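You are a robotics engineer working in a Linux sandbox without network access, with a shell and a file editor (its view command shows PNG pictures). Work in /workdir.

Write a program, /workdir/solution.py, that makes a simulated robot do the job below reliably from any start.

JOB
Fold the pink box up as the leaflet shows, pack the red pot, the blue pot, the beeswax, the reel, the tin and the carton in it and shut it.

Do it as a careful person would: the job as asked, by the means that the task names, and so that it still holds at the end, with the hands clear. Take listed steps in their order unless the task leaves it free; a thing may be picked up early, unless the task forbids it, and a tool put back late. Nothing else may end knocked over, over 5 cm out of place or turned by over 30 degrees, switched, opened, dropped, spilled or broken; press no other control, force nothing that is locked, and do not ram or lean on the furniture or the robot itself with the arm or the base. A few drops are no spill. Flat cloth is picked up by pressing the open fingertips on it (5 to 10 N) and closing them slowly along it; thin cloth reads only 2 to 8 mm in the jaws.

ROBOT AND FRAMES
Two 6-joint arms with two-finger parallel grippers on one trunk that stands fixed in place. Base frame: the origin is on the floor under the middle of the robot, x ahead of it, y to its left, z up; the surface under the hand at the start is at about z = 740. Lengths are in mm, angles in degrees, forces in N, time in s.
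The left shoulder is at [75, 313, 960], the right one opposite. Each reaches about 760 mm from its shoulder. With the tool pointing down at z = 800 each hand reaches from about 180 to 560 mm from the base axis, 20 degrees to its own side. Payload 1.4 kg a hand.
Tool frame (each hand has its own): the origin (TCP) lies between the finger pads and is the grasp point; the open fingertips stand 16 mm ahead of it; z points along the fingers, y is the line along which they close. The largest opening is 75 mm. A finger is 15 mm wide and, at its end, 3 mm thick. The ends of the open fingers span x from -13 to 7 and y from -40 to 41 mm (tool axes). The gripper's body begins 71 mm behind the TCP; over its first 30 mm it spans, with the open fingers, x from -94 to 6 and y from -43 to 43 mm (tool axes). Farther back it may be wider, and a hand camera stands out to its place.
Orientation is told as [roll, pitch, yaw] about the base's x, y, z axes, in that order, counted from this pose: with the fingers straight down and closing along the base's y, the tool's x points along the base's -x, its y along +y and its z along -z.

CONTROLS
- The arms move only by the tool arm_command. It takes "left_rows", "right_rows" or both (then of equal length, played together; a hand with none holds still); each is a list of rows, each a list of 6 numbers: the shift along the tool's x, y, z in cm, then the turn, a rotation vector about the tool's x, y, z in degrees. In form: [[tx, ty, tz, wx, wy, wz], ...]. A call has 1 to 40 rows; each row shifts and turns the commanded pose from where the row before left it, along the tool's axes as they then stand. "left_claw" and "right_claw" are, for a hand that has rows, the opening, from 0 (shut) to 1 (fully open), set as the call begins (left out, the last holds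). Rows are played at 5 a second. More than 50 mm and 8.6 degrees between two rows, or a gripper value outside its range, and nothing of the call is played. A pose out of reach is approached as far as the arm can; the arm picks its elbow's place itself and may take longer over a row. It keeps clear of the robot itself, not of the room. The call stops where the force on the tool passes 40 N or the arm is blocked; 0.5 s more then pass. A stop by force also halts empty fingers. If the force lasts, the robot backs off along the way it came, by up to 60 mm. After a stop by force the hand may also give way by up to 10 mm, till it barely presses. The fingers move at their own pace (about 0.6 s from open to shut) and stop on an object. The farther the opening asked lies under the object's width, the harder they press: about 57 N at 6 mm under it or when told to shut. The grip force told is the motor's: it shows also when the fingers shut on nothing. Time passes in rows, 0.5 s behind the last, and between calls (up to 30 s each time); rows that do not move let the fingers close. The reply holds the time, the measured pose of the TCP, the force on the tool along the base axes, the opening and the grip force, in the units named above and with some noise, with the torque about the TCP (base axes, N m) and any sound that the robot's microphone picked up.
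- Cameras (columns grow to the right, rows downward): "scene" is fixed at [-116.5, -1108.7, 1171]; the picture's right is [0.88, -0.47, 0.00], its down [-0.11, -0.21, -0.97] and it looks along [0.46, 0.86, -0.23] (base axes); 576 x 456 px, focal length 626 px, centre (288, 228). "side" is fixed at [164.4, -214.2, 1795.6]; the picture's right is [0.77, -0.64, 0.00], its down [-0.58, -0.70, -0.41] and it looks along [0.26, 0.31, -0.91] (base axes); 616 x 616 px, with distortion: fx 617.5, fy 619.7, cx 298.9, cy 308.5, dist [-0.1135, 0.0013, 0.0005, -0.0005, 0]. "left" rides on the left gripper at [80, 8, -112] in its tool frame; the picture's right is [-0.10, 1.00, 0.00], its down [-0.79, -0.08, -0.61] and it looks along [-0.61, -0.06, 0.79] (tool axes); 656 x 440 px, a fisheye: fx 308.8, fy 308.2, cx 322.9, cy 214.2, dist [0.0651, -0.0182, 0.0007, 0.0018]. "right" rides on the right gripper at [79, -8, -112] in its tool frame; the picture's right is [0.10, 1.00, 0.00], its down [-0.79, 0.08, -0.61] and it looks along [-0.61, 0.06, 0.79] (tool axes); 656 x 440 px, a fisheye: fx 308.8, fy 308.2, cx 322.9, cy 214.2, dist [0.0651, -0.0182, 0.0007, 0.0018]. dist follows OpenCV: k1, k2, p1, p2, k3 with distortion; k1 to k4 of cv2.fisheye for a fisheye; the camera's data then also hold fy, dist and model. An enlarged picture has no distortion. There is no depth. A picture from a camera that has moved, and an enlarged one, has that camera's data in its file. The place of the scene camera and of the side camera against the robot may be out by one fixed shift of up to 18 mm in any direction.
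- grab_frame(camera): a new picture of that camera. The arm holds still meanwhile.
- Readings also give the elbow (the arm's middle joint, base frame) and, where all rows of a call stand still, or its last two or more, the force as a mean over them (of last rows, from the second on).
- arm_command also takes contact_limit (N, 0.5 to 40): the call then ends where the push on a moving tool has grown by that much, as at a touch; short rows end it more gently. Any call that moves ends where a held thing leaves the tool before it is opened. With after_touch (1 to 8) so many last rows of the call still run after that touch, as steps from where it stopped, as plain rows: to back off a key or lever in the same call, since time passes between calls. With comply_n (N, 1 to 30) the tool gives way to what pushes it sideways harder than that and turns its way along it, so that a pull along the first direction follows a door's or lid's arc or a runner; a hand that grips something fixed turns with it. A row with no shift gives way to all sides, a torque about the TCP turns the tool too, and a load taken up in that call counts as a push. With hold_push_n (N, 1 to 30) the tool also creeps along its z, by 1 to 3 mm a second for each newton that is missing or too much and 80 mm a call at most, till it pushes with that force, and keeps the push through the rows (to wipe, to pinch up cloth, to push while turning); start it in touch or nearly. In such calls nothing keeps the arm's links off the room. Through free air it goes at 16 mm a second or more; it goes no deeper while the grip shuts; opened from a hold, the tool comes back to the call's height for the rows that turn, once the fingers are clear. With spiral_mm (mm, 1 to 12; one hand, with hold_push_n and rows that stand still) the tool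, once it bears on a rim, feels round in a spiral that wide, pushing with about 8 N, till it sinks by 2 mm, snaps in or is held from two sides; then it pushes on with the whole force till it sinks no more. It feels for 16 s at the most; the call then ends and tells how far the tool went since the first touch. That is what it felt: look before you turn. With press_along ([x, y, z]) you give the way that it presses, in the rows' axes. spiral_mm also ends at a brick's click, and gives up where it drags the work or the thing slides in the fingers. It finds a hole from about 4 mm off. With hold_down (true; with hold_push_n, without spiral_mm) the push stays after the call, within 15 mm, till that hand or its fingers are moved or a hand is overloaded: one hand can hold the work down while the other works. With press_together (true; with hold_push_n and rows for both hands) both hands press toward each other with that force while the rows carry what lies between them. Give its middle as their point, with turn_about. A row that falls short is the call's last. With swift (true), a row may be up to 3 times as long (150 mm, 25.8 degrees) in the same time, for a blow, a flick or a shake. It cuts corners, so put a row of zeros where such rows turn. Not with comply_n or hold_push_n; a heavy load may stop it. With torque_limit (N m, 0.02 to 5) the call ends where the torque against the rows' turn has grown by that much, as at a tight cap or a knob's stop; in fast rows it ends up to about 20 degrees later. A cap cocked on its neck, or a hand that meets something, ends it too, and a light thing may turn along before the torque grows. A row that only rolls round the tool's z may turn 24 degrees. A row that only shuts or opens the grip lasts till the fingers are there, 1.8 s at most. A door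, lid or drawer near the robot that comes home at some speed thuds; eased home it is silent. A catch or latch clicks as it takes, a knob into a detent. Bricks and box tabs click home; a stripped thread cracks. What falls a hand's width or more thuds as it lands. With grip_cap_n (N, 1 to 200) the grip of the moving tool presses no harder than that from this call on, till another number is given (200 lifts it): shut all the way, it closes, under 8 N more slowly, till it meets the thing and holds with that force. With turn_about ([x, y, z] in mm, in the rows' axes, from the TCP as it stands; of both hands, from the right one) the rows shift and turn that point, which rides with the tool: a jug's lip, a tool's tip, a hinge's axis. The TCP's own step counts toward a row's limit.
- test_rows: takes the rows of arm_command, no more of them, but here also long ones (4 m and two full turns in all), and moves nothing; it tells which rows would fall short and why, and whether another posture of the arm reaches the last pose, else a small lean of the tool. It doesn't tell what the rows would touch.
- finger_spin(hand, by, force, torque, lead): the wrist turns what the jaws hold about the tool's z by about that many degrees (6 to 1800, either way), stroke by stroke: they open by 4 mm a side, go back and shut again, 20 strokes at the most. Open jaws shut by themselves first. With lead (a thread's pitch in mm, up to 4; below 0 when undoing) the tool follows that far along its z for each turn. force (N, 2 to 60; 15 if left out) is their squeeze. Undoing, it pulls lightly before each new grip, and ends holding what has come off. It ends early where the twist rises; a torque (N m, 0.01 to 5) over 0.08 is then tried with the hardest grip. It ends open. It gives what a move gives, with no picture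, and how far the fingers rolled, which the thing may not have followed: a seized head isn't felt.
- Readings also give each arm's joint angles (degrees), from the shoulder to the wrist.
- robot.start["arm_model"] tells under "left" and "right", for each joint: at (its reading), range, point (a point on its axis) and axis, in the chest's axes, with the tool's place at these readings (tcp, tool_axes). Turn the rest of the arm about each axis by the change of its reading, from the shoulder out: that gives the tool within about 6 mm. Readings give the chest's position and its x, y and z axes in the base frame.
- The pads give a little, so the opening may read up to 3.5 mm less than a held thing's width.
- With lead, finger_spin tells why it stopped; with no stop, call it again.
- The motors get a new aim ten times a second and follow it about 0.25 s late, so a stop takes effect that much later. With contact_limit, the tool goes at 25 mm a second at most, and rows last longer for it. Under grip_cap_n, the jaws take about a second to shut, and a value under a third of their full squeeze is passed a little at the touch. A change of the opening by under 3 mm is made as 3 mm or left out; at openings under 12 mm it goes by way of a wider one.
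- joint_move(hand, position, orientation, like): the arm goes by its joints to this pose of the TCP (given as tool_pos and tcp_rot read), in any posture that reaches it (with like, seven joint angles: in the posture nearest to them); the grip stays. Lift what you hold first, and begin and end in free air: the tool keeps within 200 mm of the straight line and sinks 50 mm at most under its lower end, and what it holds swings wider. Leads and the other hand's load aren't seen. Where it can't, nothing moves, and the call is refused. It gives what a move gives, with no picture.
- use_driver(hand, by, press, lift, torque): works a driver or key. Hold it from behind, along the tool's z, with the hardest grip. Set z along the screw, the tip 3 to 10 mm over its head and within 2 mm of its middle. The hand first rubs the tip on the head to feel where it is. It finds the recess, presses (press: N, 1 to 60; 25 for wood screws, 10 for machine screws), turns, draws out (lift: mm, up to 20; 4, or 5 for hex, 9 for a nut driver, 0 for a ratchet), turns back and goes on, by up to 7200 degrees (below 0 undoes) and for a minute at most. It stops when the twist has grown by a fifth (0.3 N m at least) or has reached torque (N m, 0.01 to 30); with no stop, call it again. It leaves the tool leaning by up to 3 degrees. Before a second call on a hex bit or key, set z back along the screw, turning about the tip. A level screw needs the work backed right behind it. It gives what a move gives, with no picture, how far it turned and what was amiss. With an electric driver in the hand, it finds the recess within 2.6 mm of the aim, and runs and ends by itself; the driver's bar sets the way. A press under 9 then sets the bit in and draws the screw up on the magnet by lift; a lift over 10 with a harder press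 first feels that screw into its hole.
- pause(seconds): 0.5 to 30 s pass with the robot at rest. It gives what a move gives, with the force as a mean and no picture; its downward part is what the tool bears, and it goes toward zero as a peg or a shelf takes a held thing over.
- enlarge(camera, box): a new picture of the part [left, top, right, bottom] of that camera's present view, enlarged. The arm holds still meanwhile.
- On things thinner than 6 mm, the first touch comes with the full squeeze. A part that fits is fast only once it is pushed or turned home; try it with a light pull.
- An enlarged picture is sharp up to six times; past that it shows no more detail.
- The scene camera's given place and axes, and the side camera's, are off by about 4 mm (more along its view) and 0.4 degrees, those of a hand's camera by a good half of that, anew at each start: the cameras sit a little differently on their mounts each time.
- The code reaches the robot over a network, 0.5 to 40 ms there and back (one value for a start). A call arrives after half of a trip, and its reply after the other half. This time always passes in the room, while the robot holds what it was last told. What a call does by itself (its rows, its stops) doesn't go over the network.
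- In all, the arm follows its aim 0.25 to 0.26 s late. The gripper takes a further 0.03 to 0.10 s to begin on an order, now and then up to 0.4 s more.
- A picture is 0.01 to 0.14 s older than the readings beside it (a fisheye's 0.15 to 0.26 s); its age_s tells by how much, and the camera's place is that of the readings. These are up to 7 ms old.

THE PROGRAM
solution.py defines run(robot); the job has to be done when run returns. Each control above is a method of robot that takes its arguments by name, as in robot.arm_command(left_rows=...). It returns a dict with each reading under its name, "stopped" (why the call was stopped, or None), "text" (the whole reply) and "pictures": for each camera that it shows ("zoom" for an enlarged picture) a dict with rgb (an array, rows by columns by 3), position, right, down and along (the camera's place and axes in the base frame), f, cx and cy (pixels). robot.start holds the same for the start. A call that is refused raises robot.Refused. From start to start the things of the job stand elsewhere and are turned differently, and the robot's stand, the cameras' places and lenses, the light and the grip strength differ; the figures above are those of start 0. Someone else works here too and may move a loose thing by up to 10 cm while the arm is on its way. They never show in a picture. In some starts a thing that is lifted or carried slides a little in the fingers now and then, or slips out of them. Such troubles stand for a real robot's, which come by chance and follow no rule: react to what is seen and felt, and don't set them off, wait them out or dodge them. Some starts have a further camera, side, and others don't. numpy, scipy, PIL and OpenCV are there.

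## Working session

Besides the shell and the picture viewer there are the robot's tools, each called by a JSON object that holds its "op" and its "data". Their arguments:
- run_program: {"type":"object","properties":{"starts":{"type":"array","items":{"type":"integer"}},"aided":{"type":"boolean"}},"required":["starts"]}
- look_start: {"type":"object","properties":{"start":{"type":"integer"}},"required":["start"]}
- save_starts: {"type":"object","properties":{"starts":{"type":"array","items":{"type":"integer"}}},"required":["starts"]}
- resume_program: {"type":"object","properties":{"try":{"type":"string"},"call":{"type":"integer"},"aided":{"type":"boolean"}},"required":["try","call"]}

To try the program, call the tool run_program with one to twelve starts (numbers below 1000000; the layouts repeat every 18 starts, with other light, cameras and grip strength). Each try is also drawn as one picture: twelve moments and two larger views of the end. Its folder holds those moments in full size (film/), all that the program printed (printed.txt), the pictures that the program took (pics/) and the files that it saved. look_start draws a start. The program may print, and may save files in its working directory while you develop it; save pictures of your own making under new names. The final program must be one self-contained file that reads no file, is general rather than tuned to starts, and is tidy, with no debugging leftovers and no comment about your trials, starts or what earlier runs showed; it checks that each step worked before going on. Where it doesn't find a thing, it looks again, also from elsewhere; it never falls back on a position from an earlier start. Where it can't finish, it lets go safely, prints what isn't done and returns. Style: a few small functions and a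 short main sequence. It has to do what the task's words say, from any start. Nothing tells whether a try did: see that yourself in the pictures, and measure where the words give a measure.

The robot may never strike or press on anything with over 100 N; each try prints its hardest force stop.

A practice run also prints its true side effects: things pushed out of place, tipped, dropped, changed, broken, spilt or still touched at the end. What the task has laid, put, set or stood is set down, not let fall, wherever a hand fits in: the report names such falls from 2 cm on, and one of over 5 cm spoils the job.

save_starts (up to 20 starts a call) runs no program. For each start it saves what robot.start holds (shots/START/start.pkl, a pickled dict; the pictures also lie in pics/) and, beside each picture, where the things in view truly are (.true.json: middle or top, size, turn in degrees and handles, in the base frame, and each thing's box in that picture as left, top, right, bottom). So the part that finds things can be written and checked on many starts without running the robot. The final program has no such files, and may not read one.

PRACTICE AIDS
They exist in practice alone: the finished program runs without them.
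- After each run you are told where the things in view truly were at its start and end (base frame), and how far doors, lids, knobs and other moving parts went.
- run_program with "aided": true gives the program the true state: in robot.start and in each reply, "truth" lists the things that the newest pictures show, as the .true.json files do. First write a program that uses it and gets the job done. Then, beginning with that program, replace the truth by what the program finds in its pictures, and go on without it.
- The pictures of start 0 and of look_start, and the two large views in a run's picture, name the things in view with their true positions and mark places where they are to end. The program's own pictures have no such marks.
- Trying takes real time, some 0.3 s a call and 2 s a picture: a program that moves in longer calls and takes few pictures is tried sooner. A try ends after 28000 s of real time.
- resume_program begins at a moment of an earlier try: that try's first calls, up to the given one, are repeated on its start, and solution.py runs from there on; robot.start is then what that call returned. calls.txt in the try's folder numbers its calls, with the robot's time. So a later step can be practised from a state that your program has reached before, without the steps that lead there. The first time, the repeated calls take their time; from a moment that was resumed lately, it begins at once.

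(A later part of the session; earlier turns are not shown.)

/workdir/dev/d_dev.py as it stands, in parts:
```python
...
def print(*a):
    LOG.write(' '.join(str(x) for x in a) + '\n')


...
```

```bash
cd /workdir; for s in 1 10 16; do echo == $s; awk '/CHECKPOINT packed/{f=1} f' runs/080_start$s/log.txt | cut -c1-215 | head -24; done
```

```text
== 1
CHECKPOINT packed 535 t=1070
gripped r (-2,-80,25) d(-2,-2,-2) e(-4,2,-1) F(1,1,-9) o9 | [369, -36, 741, -8] 
upright l (-0,55,115) d(-0,-2,-3) e(-3,2,2) F(3,-3,-1) o0 r (-2,-80,25) d(-2,-2,-2) e(-4,2,-1) F(1,1,-10) o9 | [369, -36, 741, -8] 
clamp l (-1,74,74) d(-1,-7,1) e(-11,-0,-7) F(-0,0,-3) o75 r (1,-88,29) d(1,-3,-1) e(-4,3,-3) F(2,2,-1) o0 | [371, -38, 741, -7] back=90.5 lid=26.3
clamp l (-2,69,68) d(-2,-4,1) e(-12,6,-2) F(-0,-1,-3) o75 r (1,-88,29) d(1,-2,-1) e(-4,2,-3) F(2,2,-1) o0 | [371, -38, 741, -7] lid=31.7
clamp l (-1,58,62) d(-1,-3,-4) e(-9,6,-3) F(0,-2,1) o75 r (1,-87,29) d(1,-2,-1) e(-4,3,-3) F(1,3,-0) o0 | [371, -38, 741, -7] lid=49.4
clamp l (-0,48,63) d(-0,-6,-1) e(-15,-0,-2) F(0,-3,1) o75 r (2,-86,30) d(2,-1,-0) e(-2,2,-2) F(2,4,-1) o0 | [372, -37, 741, -8] lid=58.5
clamp l (-1,46,61) d(-1,-6,0) e(-10,-1,-4) F(3,-5,0) o75 r (2,-86,30) d(2,-1,-0) e(-2,2,-2) F(2,3,-1) o0 | [372, -37, 742, -8] lid=64.5
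  steer 2 l (1,44,59) d(1,-3,-2) e(-2,1,0) F(-1,1,-1) o75 r (-2,-92,29) d(-2,-1,-1) e(1,3,2) F(-1,-1,0) o0 | [372, -41, 741, -8] lid=66.1
  steer 2 l (1,46,59) d(0,-0,-2) e(-1,-2,1) F(-2,0,1) o75 r (-0,-85,112) d(-0,0,1) e(-0,-0,-2) F(1,0,-1) o0 | [372, -41, 741, -8] 
  steer 2 l (0,46,61) d(0,-0,0) e(4,1,2) F(-0,-0,0) o75 r (-2,-83,97) d(-2,-1,-2) e(-0,2,-1) F(2,2,-1) o0 | [372, -41, 741, -8] back=87.6 flap=47.3 lid=71.9
  steer 2 l (1,46,61) d(1,-0,1) e(4,-0,2) F(-3,-1,1) o75 r (-2,-79,92) d(-2,-1,-2) e(-3,8,-1) F(1,3,-0) o0 | [372, -41, 741, -8] flap=61.7
  steer 2 l (1,46,61) d(1,0,0) e(6,-0,3) F(1,-3,1) o75 r (0,-72,91) d(0,1,1) e(1,-0,1) F(1,4,-2) o0 | [373, -41, 741, -7] bear+=89.2 bear-=89.2 flap=80.7
  steer 2 l (1,47,60) d(1,2,0) e(4,-1,4) F(0,-4,0) o75 r (5,-70,85) d(5,-1,1) e(0,-9,-3) F(-0,6,-3) o0 | [374, -38, 741, -7] flap=65.9 lid=79.4
  steer 2 l (-1,48,58) d(-1,5,-1) e(15,2,3) F(3,-7,-1) o75 r (0,-69,76) d(0,-0,0) e(-4,-1,-0) F(-0,6,-2) o0 | [371, -33, 741, -8] flap=58.4 lid=82.5
  steer 2 l (-1,44,56) d(-1,5,-0) e(10,5,4) F(1,-10,-4) o75 r (-0,-73,64) d(-0,-4,-2) e(-9,3,-3) F(2,11,-5) o0 | [371, -32, 741, -8] flap=47.9 lid=87.2
  steer 2 l (-1,43,53) d(-1,5,-0) e(13,3,5) F(1,-12,-5) o75 r (-0,-72,60) d(-0,-2,5) e(5,8,-3) F(1,17,-14) o0 | [371, -31, 741, -8] flap=36.5 lid=88.8
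  steer 2 l (-1,46,51) d(-1,9,-1) e(20,6,6) F(3,-15,-6) o75 r (1,-68,57) d(1,4,10) e(27,1,-1) F(1,21,-22) o0 | [373, -27, 741, -7] flap=27.2
  steer 2 l (-1,41,48) d(-1,9,-2) e(15,8,3) F(1,-8,-7) o75 r (2,-76,56) d(2,6,-4) e(1,-14,8) F(-2,3,-6) o0 | [373, -27, 741, -7] flap=20.3
left l (2,10,49) d(2,-23,-1) e(-34,-12,-7) F(2,-2,-1) o75 r (-0,-151,116) d(-0,-1,1) e(-3,-2,-1) F(1,-1,2) o0 | [367, -60, 741, -11] back=90.5 flap=36.4 lid=84.1
   juts 74 23.5
clamp l (-2,54,52) d(-2,2,-9) e(7,8,1) F(0,-5,-0) o75 r (2,-88,38) d(2,-3,8) e(10,8,-7) F(2,10,-7) o0 | [373, -20, 741, -9] bear-=93.8 flap=60.4
  steer 2 l (0,56,59) d(0,0,-2) e(4,-3,-1) F(0,-0,0) o75 r (-2,-92,29) d(-2,-1,-1) e(3,1,2) F(-1,0,-2) o0 | [374, -25, 741, -9] back=84.9 bear-=90.6 lid=72.2
  steer 2 l (1,56,60) d(1,-1,-1) e(1,-3,-1) F(-2,-0,2) o75 r (-1,-85,102) d(-1,-1,-6) e(-8,4,-2) F(-1,-0,-0) o0 | [373, -26, 741, -9] flap=45.5
== 10
CHECKPOINT packed 595 t=1162
gripped r (-1,-79,22) d(-1,-1,-5) e(-4,1,0) F(0,0,-8) o9 | [388, -39, 741, -3] 
upright l (-2,55,115) d(-2,-2,-2) e(-2,0,-0) F(2,-3,-1) o0 r (-0,-80,22) d(-0,-1,-5) e(-4,1,-1) F(-0,-1,-7) o9 | [388, -39, 741, -3] lid=21.1
clamp l (-3,77,72) d(-3,-4,-1) e(-6,1,-5) F(1,-1,-2) o75 r (-4,-89,24) d(-4,-4,-6) e(-7,10,1) F(1,1,0) o0 | [388, -44, 741, -3] back=90.5 lid=23.4
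clamp l (-3,73,66) d(-3,-0,-1) e(-6,7,-3) F(0,-2,-3) o75 r (-4,-89,24) d(-4,-4,-6) e(-7,10,1) F(1,0,-1) o0 | [388, -44, 741, -3] lid=28.7
clamp l (-3,60,62) d(-3,-2,-4) e(-4,7,-3) F(0,-2,2) o75 r (-4,-88,25) d(-4,-3,-6) e(-6,10,-0) F(0,3,-2) o0 | [388, -43, 741, -3] lid=48.0
clamp l (-3,47,64) d(-3,-6,0) e(-18,0,-6) F(2,-3,-0) o75 r (-4,-87,25) d(-4,-2,-5) e(-4,10,-0) F(-0,2,-1) o0 | [388, -43, 741, -3] lid=56.7
clamp l (-3,45,62) d(-3,-6,1) e(-17,-0,-5) F(1,-6,-1) o75 r (-4,-87,25) d(-4,-2,-5) e(-4,10,-0) F(-0,3,-0) o0 | [388, -42, 741, -3] lid=62.3
  steer 2 l (-2,47,59) d(-2,-0,-2) e(0,5,-1) F(4,-2,-2) o75 r (-3,-92,28) d(-3,-1,-2) e(-2,6,2) F(0,-0,2) o0 | [388, -43, 741, -3] lid=65.7
  steer 2 l (0,46,59) d(0,-1,-2) e(0,1,-1) F(-3,0,-1) o75 r (1,-85,112) d(1,0,0) e(1,0,-2) F(3,0,-1) o0 | [389, -44, 741, -3] 
  steer 2 l (-0,47,59) d(-0,-1,-1) e(-2,-2,2) F(-2,-0,1) o75 r (-0,-82,98) d(-0,1,-1) e(1,1,2) F(1,1,-0) o0 | [388, -44, 741, -4] flap=50.0 lid=67.7
  steer 0 l (-0,47,59) d(-0,-1,-1) e(-1,-2,2) F(1,-2,1) o75 r (-0,-78,94) d(-0,0,1) e(-2,1,4) F(1,4,-2) o0 | [388, -44, 741, -4] flap=61.7
  steer 0 l (-1,48,59) d(-1,-0,-1) e(3,-0,3) F(1,-2,2) o75 r (-1,-73,91) d(-0,1,1) e(0,4,2) F(1,4,-3) o0 | [388, -44, 741, -3] back=87.1 flap=75.2 lid=70.7
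  steer 1 l (-1,48,59) d(-1,1,-1) e(-0,0,4) F(1,-3,0) o75 r (-0,-69,85) d(0,1,0) e(4,-1,1) F(-1,4,-3) o0 | [388, -44, 741, -3] back=85.2 bear+=89.2 bear-=89.2 flap=87.3 lid=74.7
  steer 2 l (-1,50,57) d(-1,5,-2) e(15,4,7) F(2,-5,0) o75 r (1,-68,77) d(1,2,0) e(4,0,-0) F(0,5,-2) o0 | [388, -38, 741, -3] flap=56.3 lid=82.2
  steer 2 l (-1,45,54) d(-1,5,-1) e(10,4,-0) F(4,-9,0) o75 r (1,-72,65) d(1,-3,-1) e(-3,-0,-3) F(-2,8,-3) o0 | [388, -37, 741, -3] flap=52.5 lid=86.3
  steer 2 l (-1,43,52) d(-1,5,-2) e(12,2,3) F(1,-10,-1) o75 r (1,-72,59) d(1,-2,4) e(0,0,-2) F(2,12,-11) o0 | [389, -36, 741, -3] flap=37.2 lid=88.7
  steer 2 l (-1,44,50) d(-1,6,-2) e(12,4,4) F(2,-11,-3) o75 r (0,-71,56) d(1,1,9) e(19,7,-2) F(0,18,-19) o0 | [389, -36, 741, -3] flap=29.7
  steer 2 l (-1,42,48) d(-1,5,-2) e(11,3,-1) F(2,-5,-2) o75 r (1,-76,57) d(1,6,-3) e(-3,-14,9) F(-3,2,-4) o0 | [389, -35, 741, -3] back=89.2 lid=87.7
left l (2,21,51) d(2,-16,1) e(-27,-11,-8) F(2,-3,0) o75 r (0,-151,116) d(0,-1,1) e(-2,-0,4) F(-1,-0,1) o0 | [387, -58, 741, -6] flap=36.7 lid=82.0
   juts 85 24.264567228205014
clamp l (-4,49,57) d(-4,-3,-4) e(-5,3,-6) F(2,-3,1) o75 r (-1,-83,29) d(-1,2,-1) e(-1,2,2) F(1,3,-0) o0 | [388, -35, 742, -5] flap=42.2 lid=68.0
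  steer 2 l (-1,47,58) d(-1,-0,-3) e(1,0,0) F(2,-2,-0) o75 r (-2,-92,28) d(-2,-1,-2) e(-2,4,1) F(-1,1,2) o0 | [390, -38, 741, -5] back=87.8
  steer 2 l (1,46,61) d(1,-1,0) e(1,-1,0) F(0,-0,1) o75 r (-1,-85,107) d(-1,-0,-2) e(1,4,-3) F(2,1,-2) o0 | [390, -40, 741, -5] back=85.5
== 16
CHECKPOINT packed 551 t=1083
gripped l (4,-78,24) d(4,1,-3) e(-3,-5,2) F(-1,1,-8) o9 | [389, 35, 741, 176] inner=92.3
upright l (4,-78,24) d(4,1,-3) e(-3,-5,2) F(-1,0,-8) o9 r (1,58,118) d(1,2,1) e(-5,-3,2) F(-1,-1,-0) o0 | [389, 35, 741, 176] 
clamp l (2,-86,30) d(2,-1,-0) e(-2,-4,1) F(2,2,0) o0 r (4,82,72) d(4,1,-1) e(-3,-6,5) F(2,-0,-1) o75 | [389, 40, 741, 175] back=90.5 lid=21.5
clamp l (2,-86,30) d(2,-1,-0) e(-2,-4,1) F(2,2,1) o0 r (5,77,67) d(4,4,-1) e(-1,-12,1) F(-1,-4,-1) o75 | [389, 40, 741, 176] lid=26.5
clamp l (2,-85,30) d(2,-0,-0) e(-2,-5,2) F(1,4,-0) o0 r (3,65,66) d(2,3,0) e(-6,-7,1) F(-2,-3,1) o75 | [389, 40, 741, 176] lid=42.9
clamp l (3,-83,31) d(3,2,1) e(1,-4,-0) F(2,4,1) o0 r (1,50,70) d(1,-4,6) e(-23,1,6) F(-3,-4,-1) o75 | [390, 38, 741, 176] lid=52.5
clamp l (3,-83,31) d(3,2,1) e(1,-4,-0) F(2,3,1) o0 r (1,47,66) d(1,-4,6) e(-20,-1,5) F(-2,-5,-2) o75 | [390, 38, 741, 176] lid=58.9
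  steer 2 r (1,45,62) d(1,0,1) e(-4,-4,1) F(-3,-3,-2) o75 l (2,-92,30) d(2,-1,0) e(-2,-2,-1) F(-1,-1,0) o0 | [390, 38, 741, 176] lid=63.0
  steer 2 r (1,45,61) d(1,0,0) e(2,-2,1) F(-2,-3,-0) o75 l (0,-85,106) d(0,0,-5) e(-1,-8,2) F(-0,-0,-0) o0 | [390, 38, 741, 176] flap=47.8
  steer 0 r (1,44,61) d(1,-0,1) e(-2,-0,1) F(-2,-2,-0) o75 l (1,-84,99) d(0,-2,0) e(0,2,3) F(1,1,-1) o0 | [390, 38, 741, 176] flap=55.2
  steer 1 r (1,44,61) d(0,-1,1) e(-0,-0,1) F(-2,-3,-0) o75 l (1,-79,94) d(1,-1,0) e(-4,4,-1) F(0,3,-2) o0 | [390, 38, 741, 176] flap=68.6
  steer 0 r (0,45,61) d(0,-1,1) e(2,-0,-1) F(-1,-4,-1) o75 l (1,-75,89) d(1,-1,-1) e(-4,3,-2) F(-1,4,-3) o0 | [390, 38, 741, 176] flap=81.0
  steer 1 r (1,45,61) d(0,-0,1) e(-2,-1,-1) F(-3,-6,-1) o75 l (0,-68,84) d(0,1,-1) e(-2,4,0) F(-1,3,-2) o0 | [390, 38, 741, 176] flap=96.5
  steer 0 r (1,43,59) d(1,-1,0) e(-2,-2,2) F(-1,-6,-1) o75 l (-1,-68,77) d(-1,1,0) e(-2,4,1) F(0,5,-2) o0 | [390, 38, 741, 176] flap=101.7 lid=70.4
  steer 1 r (1,42,57) d(1,-1,1) e(-7,1,2) F(-2,-6,-3) o75 l (-1,-68,67) d(-1,1,1) e(1,4,1) F(1,3,-3) o0 | [390, 38, 741, 176] flap=108.1 lid=73.6
  steer 1 r (1,41,54) d(1,-1,1) e(-5,2,5) F(-2,-5,-2) o75 l (-0,-69,55) d(-0,1,0) e(4,4,-2) F(-1,2,-1) o0 | [390, 38, 741, 176] lid=77.2
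  steer 2 r (1,41,53) d(1,-2,1) e(-8,1,7) F(-2,-4,-2) o75 l (-0,-70,48) d(-0,2,1) e(6,3,-3) F(0,2,-2) o0 | [390, 38, 741, 176] flap=105.6 lid=79.8
  steer 2 r (1,43,49) d(1,1,-1) e(3,1,5) F(-1,-2,-2) o75 l (-1,-84,61) d(-1,-2,1) e(-3,3,1) F(3,1,1) o0 | [389, 40, 741, 177] back=87.0 flap=90.3 lid=87.6
left l (1,-147,115) d(1,3,0) e(-1,-1,-3) F(3,-0,2) o0 r (1,43,49) d(1,1,-1) e(3,1,5) F(-2,-3,-2) o75 | [389, 40, 741, 177] 
   juts 75 -0.15325975244647339
push 7 r (2,43,42) d(1,-4,-3) e(-22,-10,-1) F(-1,-2,-4) o75 | [389, 40, 741, 177] lid=94.4
push 11 r (2,42,41) d(1,-5,-4) e(-22,-10,-2) F(-1,-3,-8) o75 | [389, 40, 741, 177] 
off r (2,194,135) d(1,2,4) e(-7,-0,3) F(4,3,1) o75 | [389, 40, 741, 177] flap=84.8
```

```bash
cd /workdir; ls runs/080_start16/ runs/080_start16/film | head -40; grep -E "look.*flap=" runs/080_start{1,10,16}/log.txt | cut -c1-160; grep -c look runs/080_start16/log.txt
```

```text
runs/080_start16/:
calls.txt
ck_bears.pkl
ck_cleared.pkl
ck_done.pkl
ck_edges.pkl
ck_fears.pkl
ck_found.pkl
ck_gathered.pkl
ck_laid.pkl
ck_open.pkl
ck_packed.pkl
ck_raised.pkl
ck_sides.pkl
ck_tray.pkl
ck_wings.pkl
film
film.png
k001_cal.pkl
k002_cal.pkl
k003_cal.pkl
k004_cal.pkl
k005_cal.pkl
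k006_cal.pkl
k007_cal.pkl
k008_cal.pkl
k009_cal.pkl
k010_cal.pkl
k011_cal.pkl
k012_cal.pkl
k013_survey.pkl
k014_survey.pkl
k015_item.pkl
k016_cal.pkl
k017_cal.pkl
k018_cal.pkl
k019_cal.pkl
k020_cal.pkl
k021_cal.pkl
k022_cal.pkl
runs/080_start1/log.txt:   look 52 t=741 wrong=0.017 (371,-37,-8) (368,-33,742,-8,0) flap=9.9/14
runs/080_start1/log.txt:   look 53 t=769 wrong=0.015 (370,-37,-8) (368,-33,742,-8,0) flap=25.4/28
runs/080_start1/log.txt:   look 54 t=780 wrong=0.018 (368,-37,-8) (368,-33,741,-8,0) flap=44.7/44
runs/080_start10/log.txt:   look 55 t=803 wrong=0.014 (387,-41,-3) (388,-41,742,-3,0) flap=9.7/14
runs/080_start10/log.txt:   look 56 t=830 wrong=0.013 (387,-41,-3) (387,-41,742,-3,0) flap=28.0/29
runs/080_start10/log.txt:   look 57 t=840 wrong=0.014 (385,-41,-3) (387,-41,742,-3,0) flap=43.6/44
runs/080_start16/log.txt:   look 55 t=799 wrong=0.015 (374,34,177) (387,34,742,177,0) flap=12.9/14
runs/080_start16/log.txt:   look 56 t=810 wrong=0.014 (372,36,177) (387,34,742,177,0) flap=43.8/44
40
```

```bash
cd /workdir; ls runs/080_start16/film; python3 - <<'EOF'
import cv2,glob
f=sorted(glob.glob('runs/080_start16/film/*'))
print([cv2.imread(x).shape for x in f[:2]])
im=cv2.imread('start0/pics/000_scene.png'); print(im.shape)
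EOF
awk '/CHECKPOINT wings/{f=1} /CHECKPOINT edges/{f=0} f' runs/080_start1/log.txt | cut -c1-170 | tail -22
```

```text
00_0s.png
01_42s.png
02_81s.png
03_138s.png
04_196s.png
05_271s.png
06_382s.png
07_527s.png
08_696s.png
09_860s.png
10_1008s.png
11_1160s.png
[(400, 640, 3), (400, 640, 3)]
(456, 576, 3)
CHECKPOINT wings 359 t=711
landed l (-2,304,1) d(-2,-0,1) e(1,4,-4) F(1,1,-11) o57 | [368, -33, 742, -8] wing-=96.6
closed l (-2,302,1) d(-2,3,0) e(2,2,-4) F(-2,-2,-8) o45 | [368, -33, 741, -8] 
pry l (-2,299,-0) d(-2,2,-2) e(0,2,1) F(-0,-2,-20) o38 | [368, -33, 742, -8] 
rolled 13 l (-2,297,6) d(-2,3,-1) e(-2,9,2) F(1,-3,-23) o38 | [368, -33, 742, -8] flap=16.7
rolled 25 l (-2,295,10) d(-2,2,-1) e(2,6,3) F(2,-2,-23) o37 | [368, -33, 742, -8] flap=30.0
rolled 38 l (-2,293,15) d(-2,3,1) e(9,3,5) F(5,-3,-24) o31 | [368, -33, 742, -8] flap=44.4
   look 52 t=741 wrong=0.017 (371,-37,-8) (368,-33,742,-8,0) flap=9.9/14
landed l (-3,302,1) d(-3,-1,1) e(1,2,-4) F(1,1,-9) o59 | [368, -33, 742, -8] flap=14.1
closed l (-2,300,1) d(-2,3,0) e(2,1,-3) F(1,-2,-8) o47 | [368, -33, 742, -8] 
pry l (-3,299,-0) d(-3,3,-2) e(3,3,-1) F(-2,-2,-20) o40 | [368, -33, 742, -8] 
rolled 13 l (-2,297,6) d(-2,4,-1) e(1,6,4) F(2,-2,-24) o39 | [368, -33, 742, -8] flap=32.2
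rolled 25 l (-2,296,10) d(-2,5,-1) e(10,9,6) F(-1,-1,-21) o36 | [368, -33, 742, -8] flap=45.6
rolled 38 l (-2,292,15) d(-2,5,1) e(7,0,17) F(3,-3,-24) o32 | [368, -33, 742, -8] flap=60.9 wing+=93.3
   look 53 t=769 wrong=0.015 (370,-37,-8) (368,-33,742,-8,0) flap=25.4/28
at l (-5,280,8) d(-5,-2,-2) e(-3,7,1) F(1,-1,0) o74 | [368, -33, 742, -8] flap=28.3
  track (0,-1,0) l (-5,277,14) d(-5,-2,-3) e(-4,10,2) F(1,-1,2) o75 | [368, -33, 741, -8] flap=33.1
  track (0,-3,1) l (-4,268,24) d(-4,-1,-0) e(-6,8,2) F(1,-4,2) o75 | [368, -33, 741, -8] flap=51.0
  track (1,-3,1) l (-4,259,29) d(-4,2,0) e(1,9,5) F(3,-4,2) o75 | [368, -33, 742, -8] flap=66.6
  track (1,-4,-0) l (-4,243,32) d(-4,-1,-0) e(-1,7,1) F(1,-3,1) o75 | [368, -33, 741, -8] flap=90.7
   look 54 t=780 wrong=0.018 (368,-37,-8) (368,-33,741,-8,0) flap=44.7/44
```

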